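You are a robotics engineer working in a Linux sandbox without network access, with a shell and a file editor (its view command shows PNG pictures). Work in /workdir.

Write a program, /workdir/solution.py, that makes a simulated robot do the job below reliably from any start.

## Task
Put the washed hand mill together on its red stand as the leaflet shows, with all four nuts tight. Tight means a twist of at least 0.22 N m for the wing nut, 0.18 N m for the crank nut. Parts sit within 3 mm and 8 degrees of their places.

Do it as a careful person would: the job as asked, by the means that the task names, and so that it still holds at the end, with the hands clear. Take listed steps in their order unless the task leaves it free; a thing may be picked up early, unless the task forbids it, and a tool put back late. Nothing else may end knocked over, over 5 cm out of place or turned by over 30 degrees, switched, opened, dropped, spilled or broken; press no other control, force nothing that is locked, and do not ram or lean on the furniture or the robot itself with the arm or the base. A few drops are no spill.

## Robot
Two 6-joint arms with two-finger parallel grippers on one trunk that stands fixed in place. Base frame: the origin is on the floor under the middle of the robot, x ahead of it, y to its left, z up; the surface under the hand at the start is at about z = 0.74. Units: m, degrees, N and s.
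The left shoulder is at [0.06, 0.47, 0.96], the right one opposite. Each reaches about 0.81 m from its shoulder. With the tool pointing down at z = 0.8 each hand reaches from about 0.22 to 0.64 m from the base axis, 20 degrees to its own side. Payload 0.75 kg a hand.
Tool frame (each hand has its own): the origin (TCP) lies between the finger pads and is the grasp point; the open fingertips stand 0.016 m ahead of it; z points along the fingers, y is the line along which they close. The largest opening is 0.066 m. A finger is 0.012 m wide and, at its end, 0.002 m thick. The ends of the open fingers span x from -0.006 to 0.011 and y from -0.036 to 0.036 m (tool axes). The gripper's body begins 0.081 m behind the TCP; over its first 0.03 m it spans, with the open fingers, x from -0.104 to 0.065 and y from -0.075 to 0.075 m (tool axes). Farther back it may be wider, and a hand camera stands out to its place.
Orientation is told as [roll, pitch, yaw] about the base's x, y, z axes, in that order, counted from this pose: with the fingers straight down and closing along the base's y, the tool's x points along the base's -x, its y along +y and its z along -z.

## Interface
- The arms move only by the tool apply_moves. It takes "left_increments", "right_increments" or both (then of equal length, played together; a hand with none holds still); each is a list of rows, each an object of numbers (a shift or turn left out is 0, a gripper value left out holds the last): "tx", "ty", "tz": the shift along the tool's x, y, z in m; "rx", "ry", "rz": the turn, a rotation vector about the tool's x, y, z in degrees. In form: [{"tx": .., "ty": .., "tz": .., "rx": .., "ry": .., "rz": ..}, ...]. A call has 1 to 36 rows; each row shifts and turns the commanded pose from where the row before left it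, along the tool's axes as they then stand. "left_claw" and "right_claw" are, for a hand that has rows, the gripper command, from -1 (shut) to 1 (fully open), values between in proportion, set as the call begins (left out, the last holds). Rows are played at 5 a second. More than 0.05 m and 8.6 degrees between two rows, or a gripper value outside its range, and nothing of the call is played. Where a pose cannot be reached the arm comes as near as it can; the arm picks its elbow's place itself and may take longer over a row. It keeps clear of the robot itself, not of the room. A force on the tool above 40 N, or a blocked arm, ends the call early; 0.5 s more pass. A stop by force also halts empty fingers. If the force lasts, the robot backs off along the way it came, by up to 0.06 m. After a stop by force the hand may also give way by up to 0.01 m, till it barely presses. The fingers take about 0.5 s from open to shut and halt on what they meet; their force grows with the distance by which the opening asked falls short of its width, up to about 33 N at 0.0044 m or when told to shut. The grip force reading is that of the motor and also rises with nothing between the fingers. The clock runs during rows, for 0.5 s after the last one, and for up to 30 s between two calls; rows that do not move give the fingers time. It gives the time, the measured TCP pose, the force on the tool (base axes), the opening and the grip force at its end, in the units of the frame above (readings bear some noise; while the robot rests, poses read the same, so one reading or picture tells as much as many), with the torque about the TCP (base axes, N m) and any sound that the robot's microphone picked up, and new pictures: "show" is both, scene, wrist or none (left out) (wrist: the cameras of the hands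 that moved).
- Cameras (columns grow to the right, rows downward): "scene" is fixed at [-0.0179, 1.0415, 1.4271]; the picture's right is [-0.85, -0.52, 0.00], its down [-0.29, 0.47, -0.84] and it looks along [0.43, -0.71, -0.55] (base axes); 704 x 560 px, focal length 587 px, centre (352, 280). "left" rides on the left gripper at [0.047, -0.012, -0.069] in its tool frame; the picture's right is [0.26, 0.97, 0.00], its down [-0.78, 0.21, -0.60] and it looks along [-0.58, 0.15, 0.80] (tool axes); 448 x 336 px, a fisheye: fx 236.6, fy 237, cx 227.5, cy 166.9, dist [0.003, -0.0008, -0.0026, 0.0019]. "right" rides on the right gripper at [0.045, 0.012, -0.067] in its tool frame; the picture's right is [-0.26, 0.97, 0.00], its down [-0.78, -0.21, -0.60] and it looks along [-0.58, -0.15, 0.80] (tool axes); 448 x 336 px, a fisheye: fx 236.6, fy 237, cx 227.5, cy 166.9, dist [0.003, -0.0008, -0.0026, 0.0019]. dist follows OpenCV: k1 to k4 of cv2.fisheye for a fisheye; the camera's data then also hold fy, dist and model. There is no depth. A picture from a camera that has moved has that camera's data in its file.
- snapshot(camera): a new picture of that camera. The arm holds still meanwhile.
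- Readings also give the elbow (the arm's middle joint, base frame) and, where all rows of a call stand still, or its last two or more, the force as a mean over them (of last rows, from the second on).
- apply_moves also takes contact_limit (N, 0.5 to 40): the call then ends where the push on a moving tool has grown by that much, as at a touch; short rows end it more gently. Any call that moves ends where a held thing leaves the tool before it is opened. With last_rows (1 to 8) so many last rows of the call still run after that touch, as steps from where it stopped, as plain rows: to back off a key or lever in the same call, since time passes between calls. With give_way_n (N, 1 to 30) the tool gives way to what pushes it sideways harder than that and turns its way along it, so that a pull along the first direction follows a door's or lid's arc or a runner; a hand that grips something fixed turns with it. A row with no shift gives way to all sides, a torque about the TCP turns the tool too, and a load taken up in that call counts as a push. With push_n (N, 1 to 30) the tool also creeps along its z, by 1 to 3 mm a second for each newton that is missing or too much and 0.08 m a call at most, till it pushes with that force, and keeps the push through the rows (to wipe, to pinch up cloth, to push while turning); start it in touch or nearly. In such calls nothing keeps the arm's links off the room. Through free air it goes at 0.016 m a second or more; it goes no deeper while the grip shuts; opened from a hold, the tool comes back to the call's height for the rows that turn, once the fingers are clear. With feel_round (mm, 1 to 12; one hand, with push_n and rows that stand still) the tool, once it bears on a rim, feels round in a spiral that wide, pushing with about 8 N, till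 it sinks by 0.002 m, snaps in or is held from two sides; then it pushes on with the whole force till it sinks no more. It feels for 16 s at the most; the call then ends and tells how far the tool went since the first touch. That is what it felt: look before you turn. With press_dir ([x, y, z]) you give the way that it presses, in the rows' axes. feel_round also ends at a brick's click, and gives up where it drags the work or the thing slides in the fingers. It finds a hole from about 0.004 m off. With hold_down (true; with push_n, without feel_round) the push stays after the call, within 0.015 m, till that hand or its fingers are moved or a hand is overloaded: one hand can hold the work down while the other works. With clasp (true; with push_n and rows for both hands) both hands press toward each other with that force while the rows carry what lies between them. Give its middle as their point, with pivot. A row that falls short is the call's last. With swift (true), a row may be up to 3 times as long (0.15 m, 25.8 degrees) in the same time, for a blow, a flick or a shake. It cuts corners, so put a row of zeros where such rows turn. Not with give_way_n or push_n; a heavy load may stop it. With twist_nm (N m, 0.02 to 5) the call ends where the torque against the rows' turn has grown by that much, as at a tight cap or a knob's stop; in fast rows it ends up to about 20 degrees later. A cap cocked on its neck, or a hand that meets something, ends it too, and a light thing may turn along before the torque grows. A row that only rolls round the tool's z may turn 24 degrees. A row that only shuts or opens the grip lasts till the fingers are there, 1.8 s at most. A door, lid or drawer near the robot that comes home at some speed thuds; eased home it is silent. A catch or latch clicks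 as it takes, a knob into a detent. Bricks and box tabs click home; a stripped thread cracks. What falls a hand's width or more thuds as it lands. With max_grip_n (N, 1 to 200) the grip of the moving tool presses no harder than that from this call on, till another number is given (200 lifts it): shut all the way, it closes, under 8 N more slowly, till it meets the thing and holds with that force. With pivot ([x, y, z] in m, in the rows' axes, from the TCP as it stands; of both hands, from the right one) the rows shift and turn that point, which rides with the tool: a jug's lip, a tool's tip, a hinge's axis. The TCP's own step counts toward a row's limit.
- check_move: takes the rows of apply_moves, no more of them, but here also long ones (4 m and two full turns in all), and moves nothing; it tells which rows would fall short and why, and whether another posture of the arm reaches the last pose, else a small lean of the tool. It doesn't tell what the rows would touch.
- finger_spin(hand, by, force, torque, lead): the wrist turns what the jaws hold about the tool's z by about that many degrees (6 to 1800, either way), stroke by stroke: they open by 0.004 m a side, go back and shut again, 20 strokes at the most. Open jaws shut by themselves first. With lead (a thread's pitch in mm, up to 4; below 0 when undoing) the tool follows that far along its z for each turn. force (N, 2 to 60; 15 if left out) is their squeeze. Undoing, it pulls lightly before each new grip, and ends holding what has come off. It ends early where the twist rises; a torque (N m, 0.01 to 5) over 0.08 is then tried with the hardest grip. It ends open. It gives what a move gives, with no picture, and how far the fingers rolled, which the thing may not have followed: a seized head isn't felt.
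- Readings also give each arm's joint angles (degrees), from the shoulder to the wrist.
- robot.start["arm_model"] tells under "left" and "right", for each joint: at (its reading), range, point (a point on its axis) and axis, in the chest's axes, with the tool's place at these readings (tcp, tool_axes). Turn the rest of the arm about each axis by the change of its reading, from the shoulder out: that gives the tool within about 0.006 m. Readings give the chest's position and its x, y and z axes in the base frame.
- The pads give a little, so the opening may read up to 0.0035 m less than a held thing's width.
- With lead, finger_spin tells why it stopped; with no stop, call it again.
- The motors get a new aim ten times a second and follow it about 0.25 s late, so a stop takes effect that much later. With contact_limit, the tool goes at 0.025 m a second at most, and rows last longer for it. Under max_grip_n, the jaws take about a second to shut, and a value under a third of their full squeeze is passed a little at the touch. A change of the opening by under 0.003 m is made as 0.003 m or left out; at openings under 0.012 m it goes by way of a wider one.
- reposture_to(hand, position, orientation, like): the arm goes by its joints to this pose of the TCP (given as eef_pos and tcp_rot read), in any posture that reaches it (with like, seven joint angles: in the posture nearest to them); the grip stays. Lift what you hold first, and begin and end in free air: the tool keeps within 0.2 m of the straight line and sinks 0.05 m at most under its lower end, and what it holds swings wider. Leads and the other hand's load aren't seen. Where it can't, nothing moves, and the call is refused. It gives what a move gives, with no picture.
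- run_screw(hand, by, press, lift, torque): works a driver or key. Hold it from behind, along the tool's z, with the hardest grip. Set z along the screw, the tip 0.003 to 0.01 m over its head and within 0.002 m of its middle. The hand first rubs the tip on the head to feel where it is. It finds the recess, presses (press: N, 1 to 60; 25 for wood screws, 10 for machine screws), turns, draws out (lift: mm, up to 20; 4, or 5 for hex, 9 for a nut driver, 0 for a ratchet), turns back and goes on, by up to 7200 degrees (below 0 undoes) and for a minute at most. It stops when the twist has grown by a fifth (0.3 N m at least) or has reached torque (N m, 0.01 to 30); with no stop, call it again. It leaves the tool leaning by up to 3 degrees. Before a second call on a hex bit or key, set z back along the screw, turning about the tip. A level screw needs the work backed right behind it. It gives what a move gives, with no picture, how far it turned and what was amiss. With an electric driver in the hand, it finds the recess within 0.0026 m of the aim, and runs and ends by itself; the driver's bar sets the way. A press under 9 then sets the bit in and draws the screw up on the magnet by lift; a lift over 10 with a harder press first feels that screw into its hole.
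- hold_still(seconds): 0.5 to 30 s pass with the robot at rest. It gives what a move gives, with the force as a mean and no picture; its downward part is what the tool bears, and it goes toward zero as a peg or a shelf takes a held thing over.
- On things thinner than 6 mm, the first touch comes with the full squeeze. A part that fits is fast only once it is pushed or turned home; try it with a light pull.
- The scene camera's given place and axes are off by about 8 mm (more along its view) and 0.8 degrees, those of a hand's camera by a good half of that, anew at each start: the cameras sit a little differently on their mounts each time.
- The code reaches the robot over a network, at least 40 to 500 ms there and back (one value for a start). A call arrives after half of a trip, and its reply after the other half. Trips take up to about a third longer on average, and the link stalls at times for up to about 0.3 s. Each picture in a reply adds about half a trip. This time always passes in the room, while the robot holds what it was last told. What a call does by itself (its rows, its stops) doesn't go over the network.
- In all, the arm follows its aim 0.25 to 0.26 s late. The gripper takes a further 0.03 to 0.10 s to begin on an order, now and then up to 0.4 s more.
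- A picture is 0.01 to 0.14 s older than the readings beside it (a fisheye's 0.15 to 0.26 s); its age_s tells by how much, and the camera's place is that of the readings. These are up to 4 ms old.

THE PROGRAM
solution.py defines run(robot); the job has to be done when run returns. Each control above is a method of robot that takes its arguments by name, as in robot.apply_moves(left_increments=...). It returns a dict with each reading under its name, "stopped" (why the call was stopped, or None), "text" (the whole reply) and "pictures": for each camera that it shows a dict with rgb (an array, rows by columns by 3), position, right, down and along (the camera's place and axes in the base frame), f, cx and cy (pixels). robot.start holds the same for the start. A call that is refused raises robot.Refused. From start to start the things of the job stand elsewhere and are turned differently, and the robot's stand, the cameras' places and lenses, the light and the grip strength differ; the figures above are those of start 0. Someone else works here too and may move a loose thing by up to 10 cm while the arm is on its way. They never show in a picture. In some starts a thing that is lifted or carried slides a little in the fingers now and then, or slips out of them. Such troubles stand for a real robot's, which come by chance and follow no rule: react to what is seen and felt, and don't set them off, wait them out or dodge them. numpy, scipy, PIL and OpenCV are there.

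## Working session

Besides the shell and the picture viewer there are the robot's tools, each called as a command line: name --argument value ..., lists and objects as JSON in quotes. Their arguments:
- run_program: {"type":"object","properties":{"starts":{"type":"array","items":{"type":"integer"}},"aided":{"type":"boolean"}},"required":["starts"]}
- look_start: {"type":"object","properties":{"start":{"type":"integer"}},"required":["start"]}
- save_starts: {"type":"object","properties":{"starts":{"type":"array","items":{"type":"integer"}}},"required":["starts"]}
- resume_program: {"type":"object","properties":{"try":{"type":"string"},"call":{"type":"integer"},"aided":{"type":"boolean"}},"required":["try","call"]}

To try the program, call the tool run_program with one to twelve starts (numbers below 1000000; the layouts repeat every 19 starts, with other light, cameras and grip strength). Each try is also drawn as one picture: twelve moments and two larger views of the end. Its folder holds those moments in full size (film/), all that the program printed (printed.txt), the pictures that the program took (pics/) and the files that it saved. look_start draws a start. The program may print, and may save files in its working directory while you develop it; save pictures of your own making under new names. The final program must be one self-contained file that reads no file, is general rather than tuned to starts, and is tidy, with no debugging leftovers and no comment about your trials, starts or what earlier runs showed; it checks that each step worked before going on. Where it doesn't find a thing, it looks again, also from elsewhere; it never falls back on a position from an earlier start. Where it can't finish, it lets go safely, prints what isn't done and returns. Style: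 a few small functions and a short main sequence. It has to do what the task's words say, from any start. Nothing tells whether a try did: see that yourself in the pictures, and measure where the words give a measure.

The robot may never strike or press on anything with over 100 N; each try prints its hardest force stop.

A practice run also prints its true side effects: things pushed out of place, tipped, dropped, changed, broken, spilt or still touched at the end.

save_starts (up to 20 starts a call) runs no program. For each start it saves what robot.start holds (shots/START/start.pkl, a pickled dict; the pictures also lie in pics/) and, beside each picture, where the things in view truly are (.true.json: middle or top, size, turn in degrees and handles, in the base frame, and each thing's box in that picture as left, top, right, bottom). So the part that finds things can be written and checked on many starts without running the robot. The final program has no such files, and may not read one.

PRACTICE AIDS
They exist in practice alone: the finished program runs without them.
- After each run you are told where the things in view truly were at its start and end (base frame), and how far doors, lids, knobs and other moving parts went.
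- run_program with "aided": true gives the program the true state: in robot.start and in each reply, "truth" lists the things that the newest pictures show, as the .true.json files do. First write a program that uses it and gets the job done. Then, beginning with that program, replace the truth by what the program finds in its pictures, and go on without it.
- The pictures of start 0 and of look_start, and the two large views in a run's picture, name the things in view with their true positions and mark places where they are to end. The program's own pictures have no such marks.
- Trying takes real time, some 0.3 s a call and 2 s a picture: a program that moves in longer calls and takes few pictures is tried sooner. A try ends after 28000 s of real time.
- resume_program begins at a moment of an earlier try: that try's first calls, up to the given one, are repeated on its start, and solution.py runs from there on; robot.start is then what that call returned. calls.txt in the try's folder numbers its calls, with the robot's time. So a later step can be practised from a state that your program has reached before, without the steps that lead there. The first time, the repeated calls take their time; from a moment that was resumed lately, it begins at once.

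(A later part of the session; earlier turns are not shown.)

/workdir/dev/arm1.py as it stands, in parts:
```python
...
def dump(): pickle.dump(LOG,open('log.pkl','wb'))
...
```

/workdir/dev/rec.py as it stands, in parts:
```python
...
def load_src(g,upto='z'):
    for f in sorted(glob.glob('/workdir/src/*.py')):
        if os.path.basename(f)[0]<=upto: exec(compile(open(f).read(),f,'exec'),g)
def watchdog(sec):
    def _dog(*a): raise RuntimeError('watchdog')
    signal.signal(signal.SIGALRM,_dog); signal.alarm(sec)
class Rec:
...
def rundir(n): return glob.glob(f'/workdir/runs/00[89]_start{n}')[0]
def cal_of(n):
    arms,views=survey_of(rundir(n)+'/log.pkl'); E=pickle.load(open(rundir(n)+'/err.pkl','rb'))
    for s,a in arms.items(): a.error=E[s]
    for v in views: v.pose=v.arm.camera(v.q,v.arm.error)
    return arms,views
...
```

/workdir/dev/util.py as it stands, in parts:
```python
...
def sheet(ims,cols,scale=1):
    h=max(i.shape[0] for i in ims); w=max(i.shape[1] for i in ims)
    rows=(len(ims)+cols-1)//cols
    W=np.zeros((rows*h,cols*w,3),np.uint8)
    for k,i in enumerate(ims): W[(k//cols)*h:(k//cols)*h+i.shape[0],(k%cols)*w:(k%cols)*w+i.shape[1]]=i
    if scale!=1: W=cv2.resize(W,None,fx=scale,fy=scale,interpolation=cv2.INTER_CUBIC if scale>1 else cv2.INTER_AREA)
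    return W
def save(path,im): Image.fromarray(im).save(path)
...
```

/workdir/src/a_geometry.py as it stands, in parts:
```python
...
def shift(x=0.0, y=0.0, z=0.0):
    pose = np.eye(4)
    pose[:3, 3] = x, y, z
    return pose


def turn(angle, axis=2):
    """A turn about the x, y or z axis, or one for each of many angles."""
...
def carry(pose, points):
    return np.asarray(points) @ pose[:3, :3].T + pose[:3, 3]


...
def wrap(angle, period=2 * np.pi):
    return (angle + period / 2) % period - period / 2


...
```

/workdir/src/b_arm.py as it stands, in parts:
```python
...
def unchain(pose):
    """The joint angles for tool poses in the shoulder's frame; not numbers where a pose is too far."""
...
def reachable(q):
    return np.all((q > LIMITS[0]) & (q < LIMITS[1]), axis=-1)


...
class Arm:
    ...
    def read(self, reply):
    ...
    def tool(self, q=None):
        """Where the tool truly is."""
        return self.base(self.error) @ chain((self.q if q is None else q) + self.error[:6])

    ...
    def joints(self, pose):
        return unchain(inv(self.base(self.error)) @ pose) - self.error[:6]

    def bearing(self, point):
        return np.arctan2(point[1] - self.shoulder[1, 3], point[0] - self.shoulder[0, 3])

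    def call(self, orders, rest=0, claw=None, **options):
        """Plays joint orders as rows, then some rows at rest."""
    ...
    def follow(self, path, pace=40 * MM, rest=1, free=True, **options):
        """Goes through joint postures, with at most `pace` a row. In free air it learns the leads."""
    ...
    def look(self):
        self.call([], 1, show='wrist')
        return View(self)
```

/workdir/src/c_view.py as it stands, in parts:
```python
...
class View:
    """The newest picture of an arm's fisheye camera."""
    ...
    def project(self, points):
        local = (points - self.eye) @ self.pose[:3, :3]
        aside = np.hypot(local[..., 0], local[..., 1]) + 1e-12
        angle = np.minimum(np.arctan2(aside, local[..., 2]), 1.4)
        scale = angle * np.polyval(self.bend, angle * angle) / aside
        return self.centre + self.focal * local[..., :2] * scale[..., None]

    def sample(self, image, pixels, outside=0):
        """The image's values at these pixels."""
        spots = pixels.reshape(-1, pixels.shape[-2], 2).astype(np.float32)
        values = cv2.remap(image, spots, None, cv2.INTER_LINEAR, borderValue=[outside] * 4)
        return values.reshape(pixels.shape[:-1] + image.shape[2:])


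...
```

View /workdir/tmp/b.png

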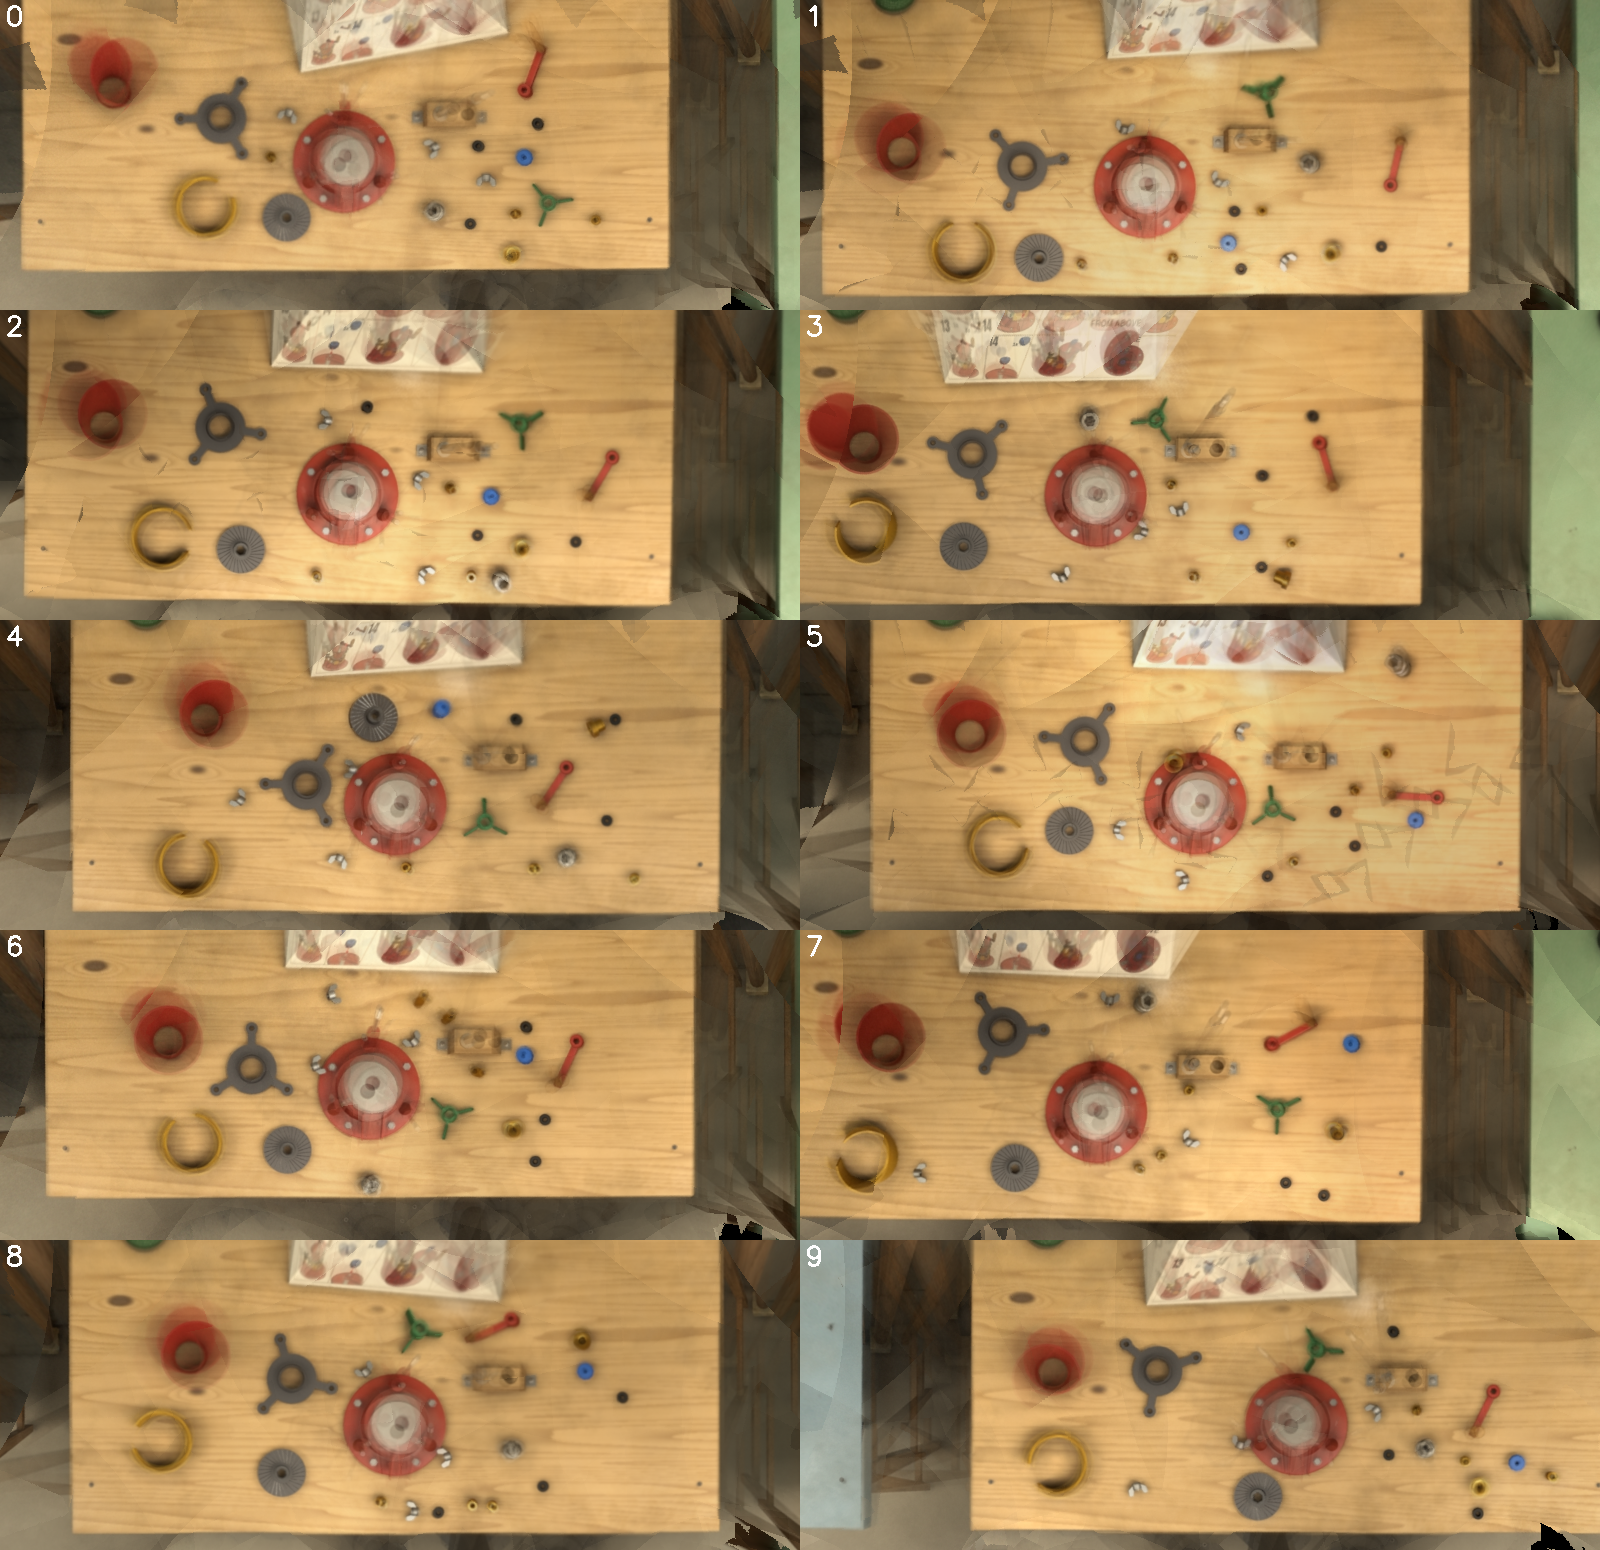

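View /workdir/tmp/a.png

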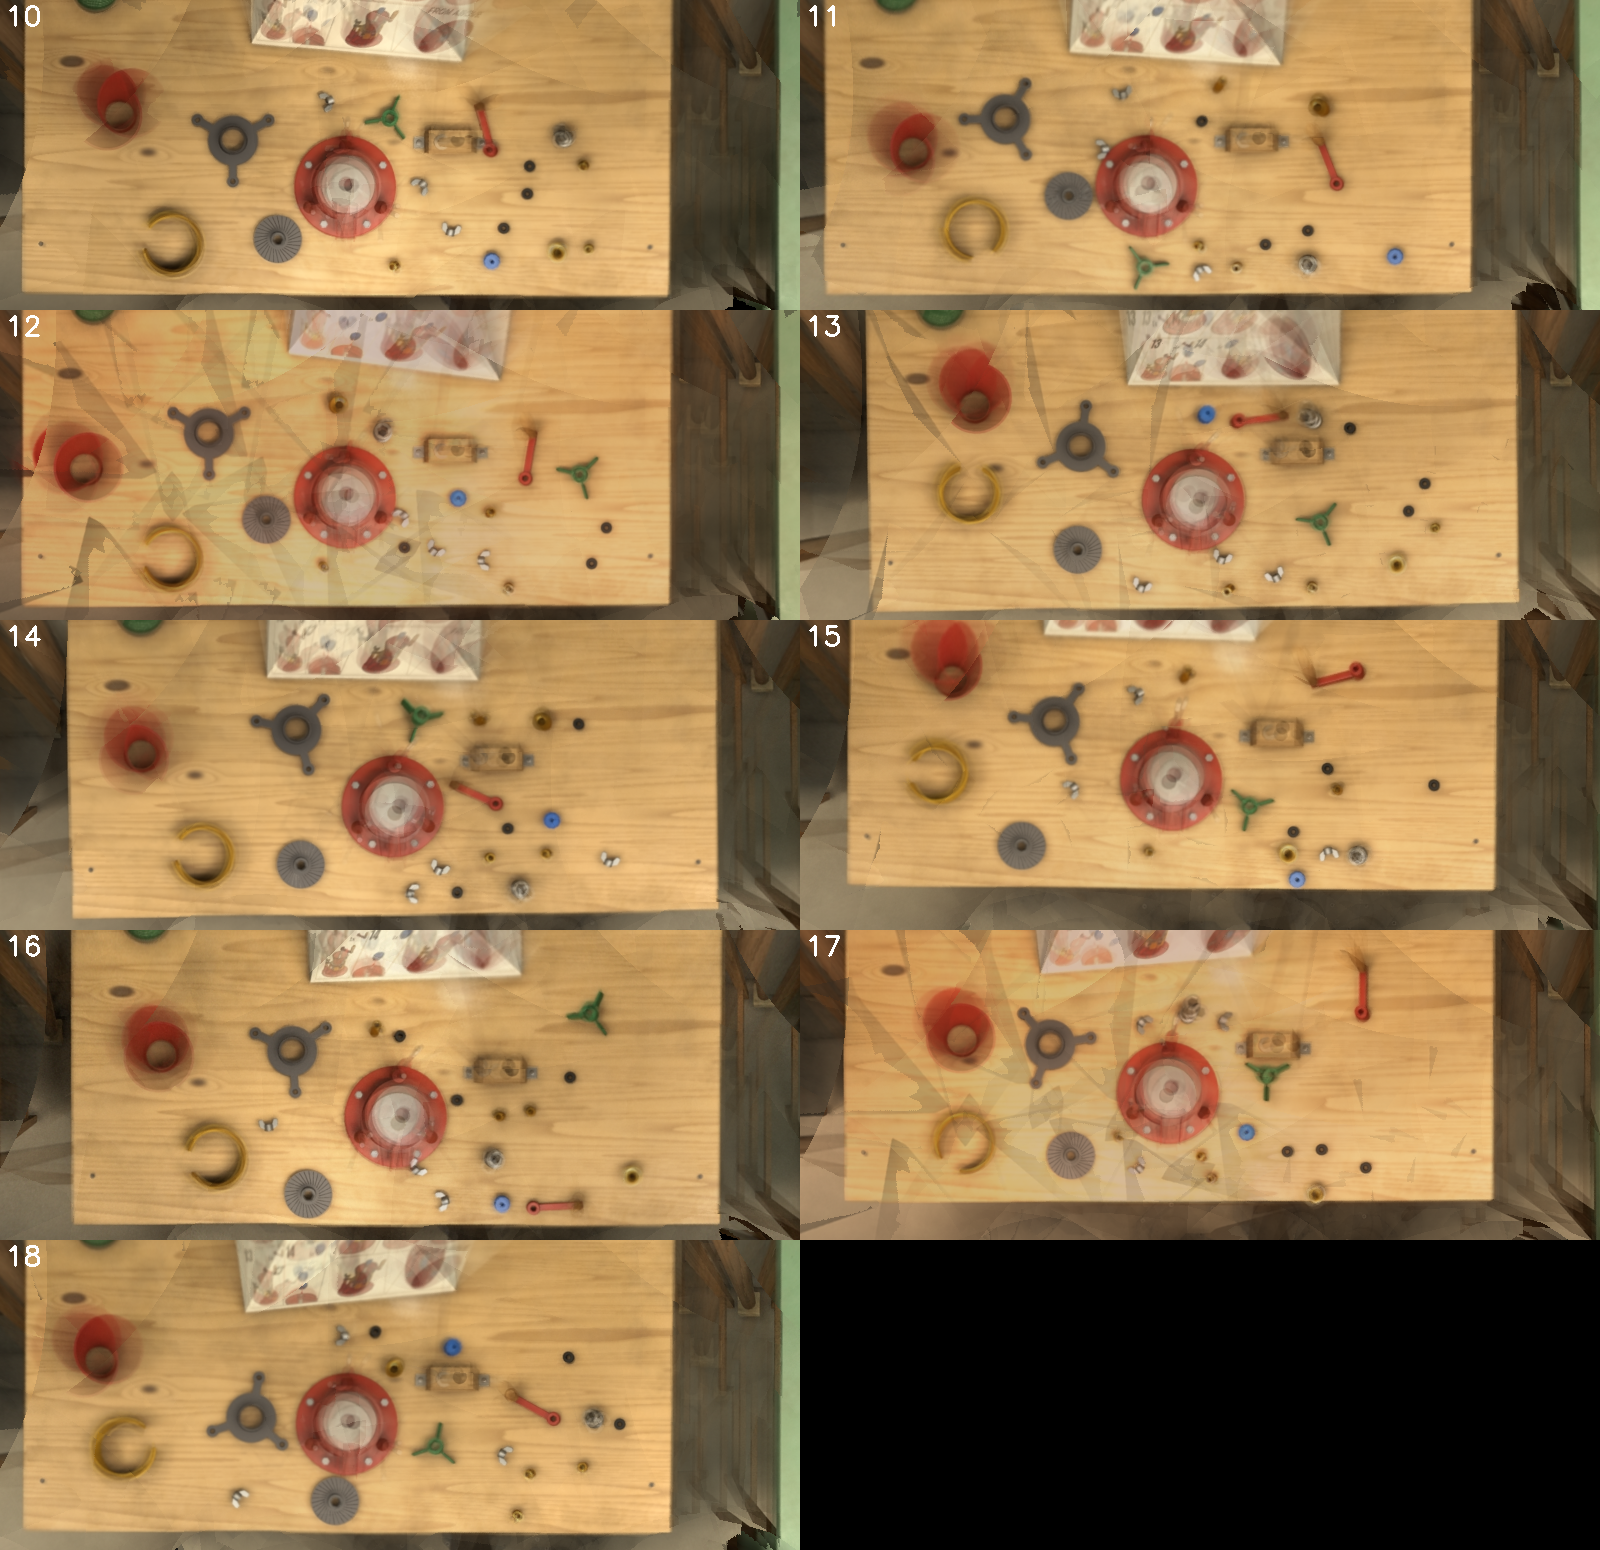

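```bash
cd /workdir
cat > solution.py <<'E'
exec(open('/workdir/dev/rec.py').read()); load_src(globals())
np.set_printoptions(precision=2,suppress=True,linewidth=200)
def posture(arm,az,r,z,out,side,roll):
    pose=turn(az*DEG*arm.outward)@shift(r,0,z-0.96)@turn(side*DEG*arm.outward,0)@turn(np.pi-out*DEG,1)@turn(roll*DEG*arm.outward)
    q=unchain(pose); assert reachable(q),q/DEG
    return q
def run(robot):
    watchdog(900); robot=Rec(robot); E=pickle.load(open(rundir(0)+'/err.pkl','rb'))
    a,b=Arm(robot,'left'),Arm(robot,'right'); a.error,b.error=E['left'],E['right']; out=[]
    b.follow([posture(b,0,0.35,1.05,0,0,0)])
    a.follow([posture(a,-50,0.50,1.0,0,0,0)]); c=a.tool()[:3,3]+[0,0,0.07]
    az=b.bearing(c); R=turn(az)@turn(np.pi-54*DEG,1); cam=R@b.mount; T=shift(*(c-cam[:3,2]*0.235-cam[:3,3]))@R
    q=b.joints(T); assert reachable(q),q/DEG; b.follow([q])
    rel=(az-a.bearing(c))/DEG
    for roll,claw in ((-rel-180,1),(-rel-90,1),(-rel-45,1),(-rel,1),(-rel,0),(-rel,-1),(-rel-90,-1),(-rel+135,1),(-rel+90,1)):
        a.follow([posture(a,-50,0.50,1.0,0,0,np.clip(wrap(-roll,360),-165,165))],claw=claw,rest=6,show='wrist'); va=View(a); vb=b.look(); out.append((a.tool(),a.gap,va,vb))
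    for v in out:
        for w in v[2:]: w.arm=None
    pickle.dump([(T,g,va.__dict__,vb.__dict__) for T,g,va,vb in out],open('grip.pkl','wb'))
    b.follow([posture(b,0,0.35,1.05,0,0,0)])
    d=np.array([1,-1,1,1,1,1])*DEG; out={}
    for name,step,n in (('0.05',0.05,1),('0.02',0.02,1),('0.005',0.005,1),('0.0005',0.0005,1),('0.3/20',0.3,20)):
        q=posture(a,10,0.48,1.0,10,0,0); a.follow([q],free=False); a.call([a.order+2*d],1); R=[]
        for i in range(24 if n==1 else 12):
            a.call(list(np.linspace(a.order,a.order+step*d,n+1)[1:]),0); R.append((a.order.copy(),a.q.copy(),a.reply['time']))
        out[name]=R
    pickle.dump(out,open('noise.pkl','wb'))
E
python3 dev/mock.py 0
```

```text
calls 142 pics 18 rows 611
```

run_program --starts '[0]'

```text
start 0: the program ran to its end; ended at 203 s after 142 calls; force stops 0; side effects: none; picture: runs/011_start0/film.png
truly, at the start (base frame, m): flanged bush middle [0.313, -0.075, 0.754], turned -81.0 degrees; mill shaft middle [0.59, 0.077, 0.825], turned -90.0 degrees; meal sweeper middle [0.415, -0.16, 0.751], turned 9.0 degrees; round grinding plate middle [0.388, 0.375, 0.749], turned 65.0 degrees; feed auger middle [0.398, 0.078, 0.76], turned -66.0 degrees; guard ring middle [0.409, 0.538, 0.76], turned 42.0 degrees; three-eared grinding plate middle [0.588, 0.525, 0.749], turned 0.0 degrees; brass spacer middle [0.509, 0.406, 0.753], turned -47.0 degrees; rubber buffer middle [0.574, -0.127, 0.744], turned -158.0 degrees; brass spacer middle [0.393, -0.083, 0.753], turned -90.0 degrees; rubber buffer middle [0.53, -0.007, 0.744], turned -175.0 degrees; brass spacer middle [0.38, -0.243, 0.753], turned -43.0 degrees; rubber buffer middle [0.374, 0.008, 0.744], turned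 26.0 degrees; mill hopper middle [0.645, 0.721, 0.775], turned -168.0 degrees; mill crank middle [0.681, -0.118, 0.77], turned -20.0 degrees; wing nut middle [0.525, 0.084, 0.749], turned -155.0 degrees
truly, at the end (base frame, m): flanged bush middle [0.313, -0.075, 0.754], turned -81.0 degrees; mill shaft middle [0.59, 0.077, 0.825], turned -90.0 degrees; meal sweeper middle [0.415, -0.16, 0.751], turned 9.0 degrees; round grinding plate middle [0.388, 0.375, 0.749], turned 65.0 degrees; feed auger middle [0.398, 0.078, 0.76], turned -66.0 degrees; guard ring middle [0.409, 0.538, 0.76], turned 42.0 degrees; three-eared grinding plate middle [0.588, 0.525, 0.749], turned 0.0 degrees; brass spacer middle [0.509, 0.406, 0.753], turned -47.0 degrees; rubber buffer middle [0.574, -0.127, 0.744], turned -158.0 degrees; brass spacer middle [0.393, -0.083, 0.753], turned -90.0 degrees; rubber buffer middle [0.53, -0.007, 0.744], turned -175.0 degrees; brass spacer middle [0.38, -0.243, 0.753], turned -43.0 degrees; rubber buffer middle [0.374, 0.008, 0.744], turned 26.0 degrees; mill hopper middle [0.645, 0.721, 0.775], turned -168.0 degrees; mill crank middle [0.681, -0.118, 0.77], turned -20.0 degrees; wing nut middle [0.525, 0.084, 0.749], turned -155.0 degrees
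```

```bash
cd /workdir; cat > tmp/g1.py <<'E'
exec(open('/workdir/dev/rec.py').read()); load_src(globals())
np.set_printoptions(precision=2,suppress=True,linewidth=200,formatter={'float':lambda x:'%5.2f'%x})
out=pickle.load(open(f'runs/011_start0/noise.pkl','rb'))
for k,R in out.items():
    D=np.array([o-q for o,q,t in R])/DEG; print(k,'lag',D.mean(0),'sd',D.std(0)); print('    j0',np.array([q[0]-R[0][1][0] for o,q,t in R])/DEG)
def mk(d): v=View.__new__(View); v.__dict__=d; return v
G=[(T,g,mk(a),mk(b)) for T,g,a,b in pickle.load(open('runs/011_start0/grip.pkl','rb'))]
ims=[]
for T,g,va,vb in G:
    e=carry(inv(T),vb.eye); print(g,e/MM)
    ax=0 if abs(e[1])>abs(e[0]) else 1
    u,z=np.meshgrid(np.arange(-130,100,0.45),np.arange(-200,30,0.45)); P=np.zeros(u.shape+(3,)); P[...,ax]=u*MM; P[...,2]=z*MM
    im=(255*(vb.sample(vb.rgb,vb.project(carry(T,P)))/255)**0.6).astype(np.uint8)
    for t in range(-120,100,20):
        x=int((t+130)/0.45); im[::4,x]=(255,255,0); cv2.putText(im,str(t),(x-10,10),0,0.35,(255,255,0))
    for t in range(-180,30,20):
        y=int((t+200)/0.45); im[y,::4]=(255,255,0); cv2.putText(im,str(t),(2,y),0,0.35,(255,255,0))
    cv2.putText(im,'xy'[ax]+str(np.round(e/MM)),(200,500),0,0.6,(255,0,0),2); ims.append(im)
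save('tmp/a.png',sheet(ims,3))
E
python3 tmp/g1.py
```

```text
0.05 lag [ 0.02 -1.43 -0.48  0.82  0.71 -0.02] sd [ 0.11  0.10  0.10  0.13  0.16  0.12]
    j0 [ 0.00  0.00  0.18  0.20  0.19  0.26  0.26  0.42  0.47  0.69  0.76  0.93  0.91  0.91  0.92  0.91  0.91  0.91  0.91  1.09  1.09  1.28  1.29  1.29]
0.02 lag [ 0.06 -1.51 -0.14  0.89  0.37 -0.03] sd [ 0.09  0.08  0.16  0.12  0.10  0.10]
    j0 [ 0.00  0.00 -0.01 -0.01 -0.01  0.09  0.09  0.09  0.16  0.16  0.31  0.31  0.31  0.39  0.39  0.49  0.52  0.51  0.51  0.51  0.51  0.51  0.51  0.50]
0.005 lag [ 0.05 -1.45 -0.09  0.97  0.20 -0.03] sd [ 0.03  0.03  0.03  0.02  0.03  0.05]
    j0 [ 0.00  0.00  0.00  0.00 -0.01  0.00  0.00  0.00  0.00  0.00  0.00  0.00  0.00  0.00  0.00  0.00  0.00  0.00  0.00  0.10  0.10  0.10  0.10  0.10]
0.0005 lag [ 0.13 -1.92  0.45  0.55  0.15  0.27] sd [ 0.00  0.00  0.00  0.00  0.00  0.00]
    j0 [ 0.00  0.00  0.00  0.00  0.00  0.00  0.00  0.00  0.00  0.00  0.00  0.00  0.00  0.00  0.00  0.00  0.00  0.00  0.00  0.00  0.00  0.00  0.00  0.00]
0.3/20 lag [-0.39 -3.02  1.25  0.43 -0.01  0.05] sd [ 0.29  0.72  0.72  0.23  0.24  0.21]
    j0 [ 0.00  0.22  0.56  0.89  1.21  1.72  1.76  2.39  2.80  3.23  3.71  4.03]
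0.066 [217.50 -124.11 -73.81]
0.066 [121.41 219.40 -66.32]
0.066 [-62.87 241.68 -71.15]
0.066 [-219.11 122.14 -67.74]
0.033 [-215.90 126.63 -72.10]
0.0 [-218.26 122.63 -72.32]
0.0 [124.58 216.93 -68.38]
0.066 [67.49 -240.88 -69.89]
0.066 [-122.08 -217.74 -68.64]
```

View /workdir/tmp/a.png

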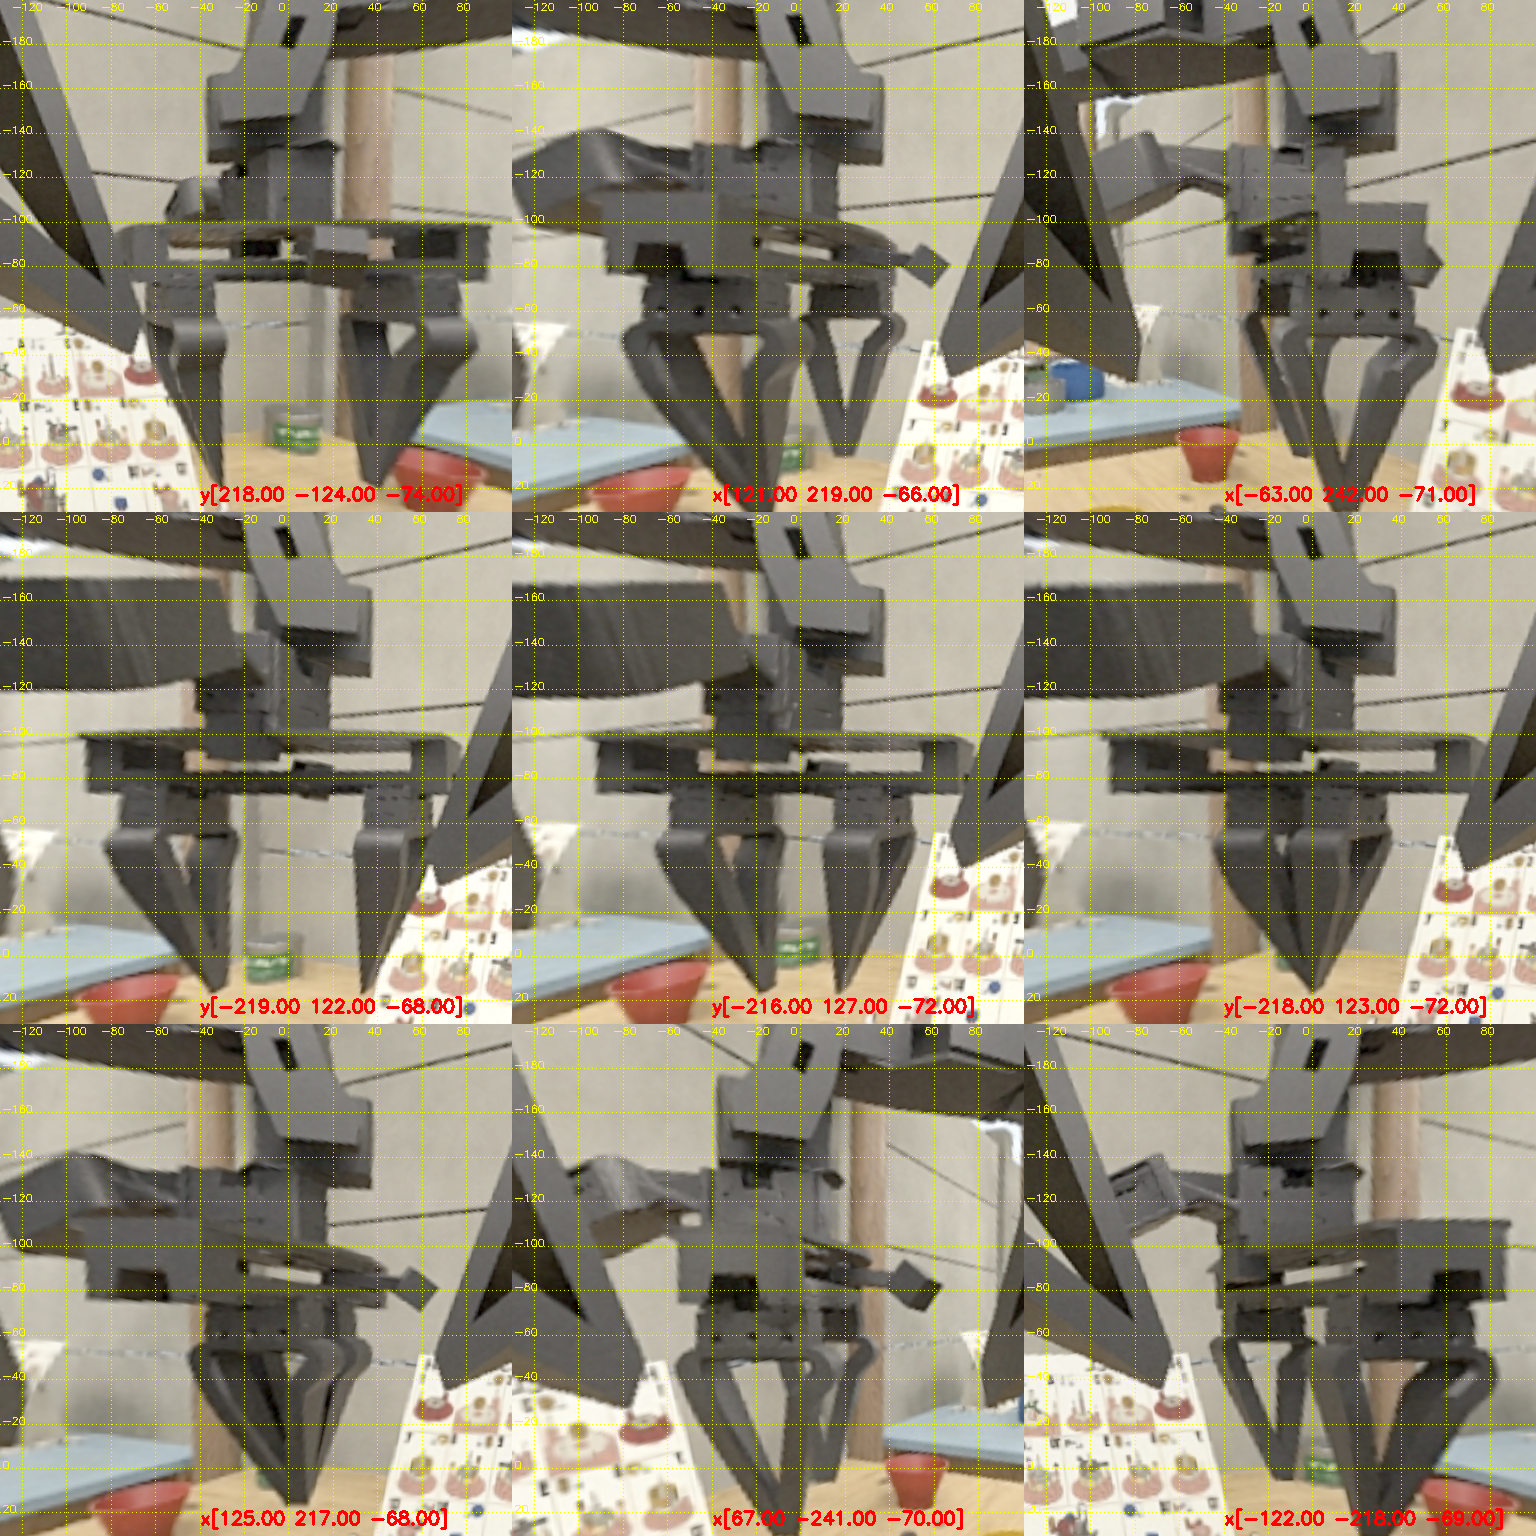

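```bash
cd /workdir && ls -la . src dev tmp | head -120
```

```text
.:
total 44
drwxr-xr-x  9 agent agent 4096 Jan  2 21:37 .
drwxr-xr-x 22 root  root  4096 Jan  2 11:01 ..
drwxr-xr-x  3 agent agent 4096 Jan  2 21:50 dev
drwxr-xr-x  2 agent agent 4096 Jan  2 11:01 pics
drwxr-xr-x 34 agent agent 4096 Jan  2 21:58 runs
drwxr-xr-x 21 agent agent 4096 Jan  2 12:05 shots
-rw-r--r--  1 agent agent 1843 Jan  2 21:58 solution.py
drwxr-xr-x  2 agent agent 4096 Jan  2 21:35 src
drwxr-xr-x  3 agent agent 4096 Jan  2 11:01 start0
drwxr-xr-x  2 agent agent 4096 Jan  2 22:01 tmp

dev:
total 76
drwxr-xr-x 3 agent agent 4096 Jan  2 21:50 .
drwxr-xr-x 9 agent agent 4096 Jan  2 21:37 ..
drwxr-xr-x 2 agent agent 4096 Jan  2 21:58 __pycache__
-rw-r--r-- 1 agent agent 3198 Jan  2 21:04 arm1.py
-rw-r--r-- 1 agent agent 1841 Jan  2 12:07 base0.py
-rw-r--r-- 1 agent agent 3759 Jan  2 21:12 fitkin.py
-rw-r--r-- 1 agent agent 6445 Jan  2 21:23 geo.py
-rw-r--r-- 1 agent agent 5995 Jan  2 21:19 kba.py
-rw-r--r-- 1 agent agent 2409 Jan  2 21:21 kba2.py
-rw-r--r-- 1 agent agent 1122 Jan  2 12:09 kin0.py
-rw-r--r-- 1 agent agent 1352 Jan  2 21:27 m1.py
-rw-r--r-- 1 agent agent  425 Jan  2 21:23 mkpics.py
-rw-r--r-- 1 agent agent 1404 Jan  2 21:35 mock.py
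-rw-r--r-- 1 agent agent 1820 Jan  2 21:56 rec.py
-rw-r--r-- 1 agent agent 5839 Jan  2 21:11 sfm.py
-rw-r--r-- 1 agent agent 2572 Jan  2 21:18 util.py

src:
total 28
drwxr-xr-x 2 agent agent 4096 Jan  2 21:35 .
drwxr-xr-x 9 agent agent 4096 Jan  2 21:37 ..
-rw-r--r-- 1 agent agent 2044 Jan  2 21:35 a_geometry.py
-rw-r--r-- 1 agent agent 6355 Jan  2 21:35 b_arm.py
-rw-r--r-- 1 agent agent 7462 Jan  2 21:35 c_view.py

tmp:
total 318104
drwxr-xr-x 2 agent agent      4096 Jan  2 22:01 .
drwxr-xr-x 9 agent agent      4096 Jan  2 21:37 ..
-rw-r--r-- 1 agent agent   2649062 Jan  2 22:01 a.png
-rw-r--r-- 1 agent agent   2771861 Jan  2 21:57 b.png
-rw-r--r-- 1 agent agent       702 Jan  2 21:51 cal.py
-rw-r--r-- 1 agent agent      1769 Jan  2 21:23 f1.py
-rw-r--r-- 1 agent agent      1057 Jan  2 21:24 f2.py
-rw-r--r-- 1 agent agent      1911 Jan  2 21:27 f3.py
-rw-r--r-- 1 agent agent       731 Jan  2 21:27 f4.py
-rw-r--r-- 1 agent agent      1278 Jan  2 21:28 f5.py
-rw-r--r-- 1 agent agent      2045 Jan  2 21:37 fine.txt
-rw-r--r-- 1 agent agent       751 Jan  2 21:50 fr.py
-rw-r--r-- 1 agent agent      1242 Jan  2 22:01 g1.py
-rw-r--r-- 1 agent agent   8138859 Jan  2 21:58 grip.pkl
-rw-r--r-- 1 agent agent   1014223 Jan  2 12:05 leaf.png
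-rw-r--r-- 1 agent agent 299425360 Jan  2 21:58 log.pkl
-rw-r--r-- 1 agent agent      1043 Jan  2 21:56 mos.py
-rw-r--r-- 1 agent agent     18218 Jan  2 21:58 noise.pkl
-rw-r--r-- 1 agent agent      2508 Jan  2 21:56 o1
-rw-r--r-- 1 agent agent      2267 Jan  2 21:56 o2
-rw-r--r-- 1 agent agent   2469267 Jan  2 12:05 sc0.png
-rw-r--r-- 1 agent agent   2517102 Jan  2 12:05 sc1.png
-rw-r--r-- 1 agent agent   2332050 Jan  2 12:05 sc2.png
-rw-r--r-- 1 agent agent   2467781 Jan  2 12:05 sc3.png
-rw-r--r-- 1 agent agent   1848582 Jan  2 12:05 sc4.png
-rw-r--r-- 1 agent agent       374 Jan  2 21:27 v1.py
```

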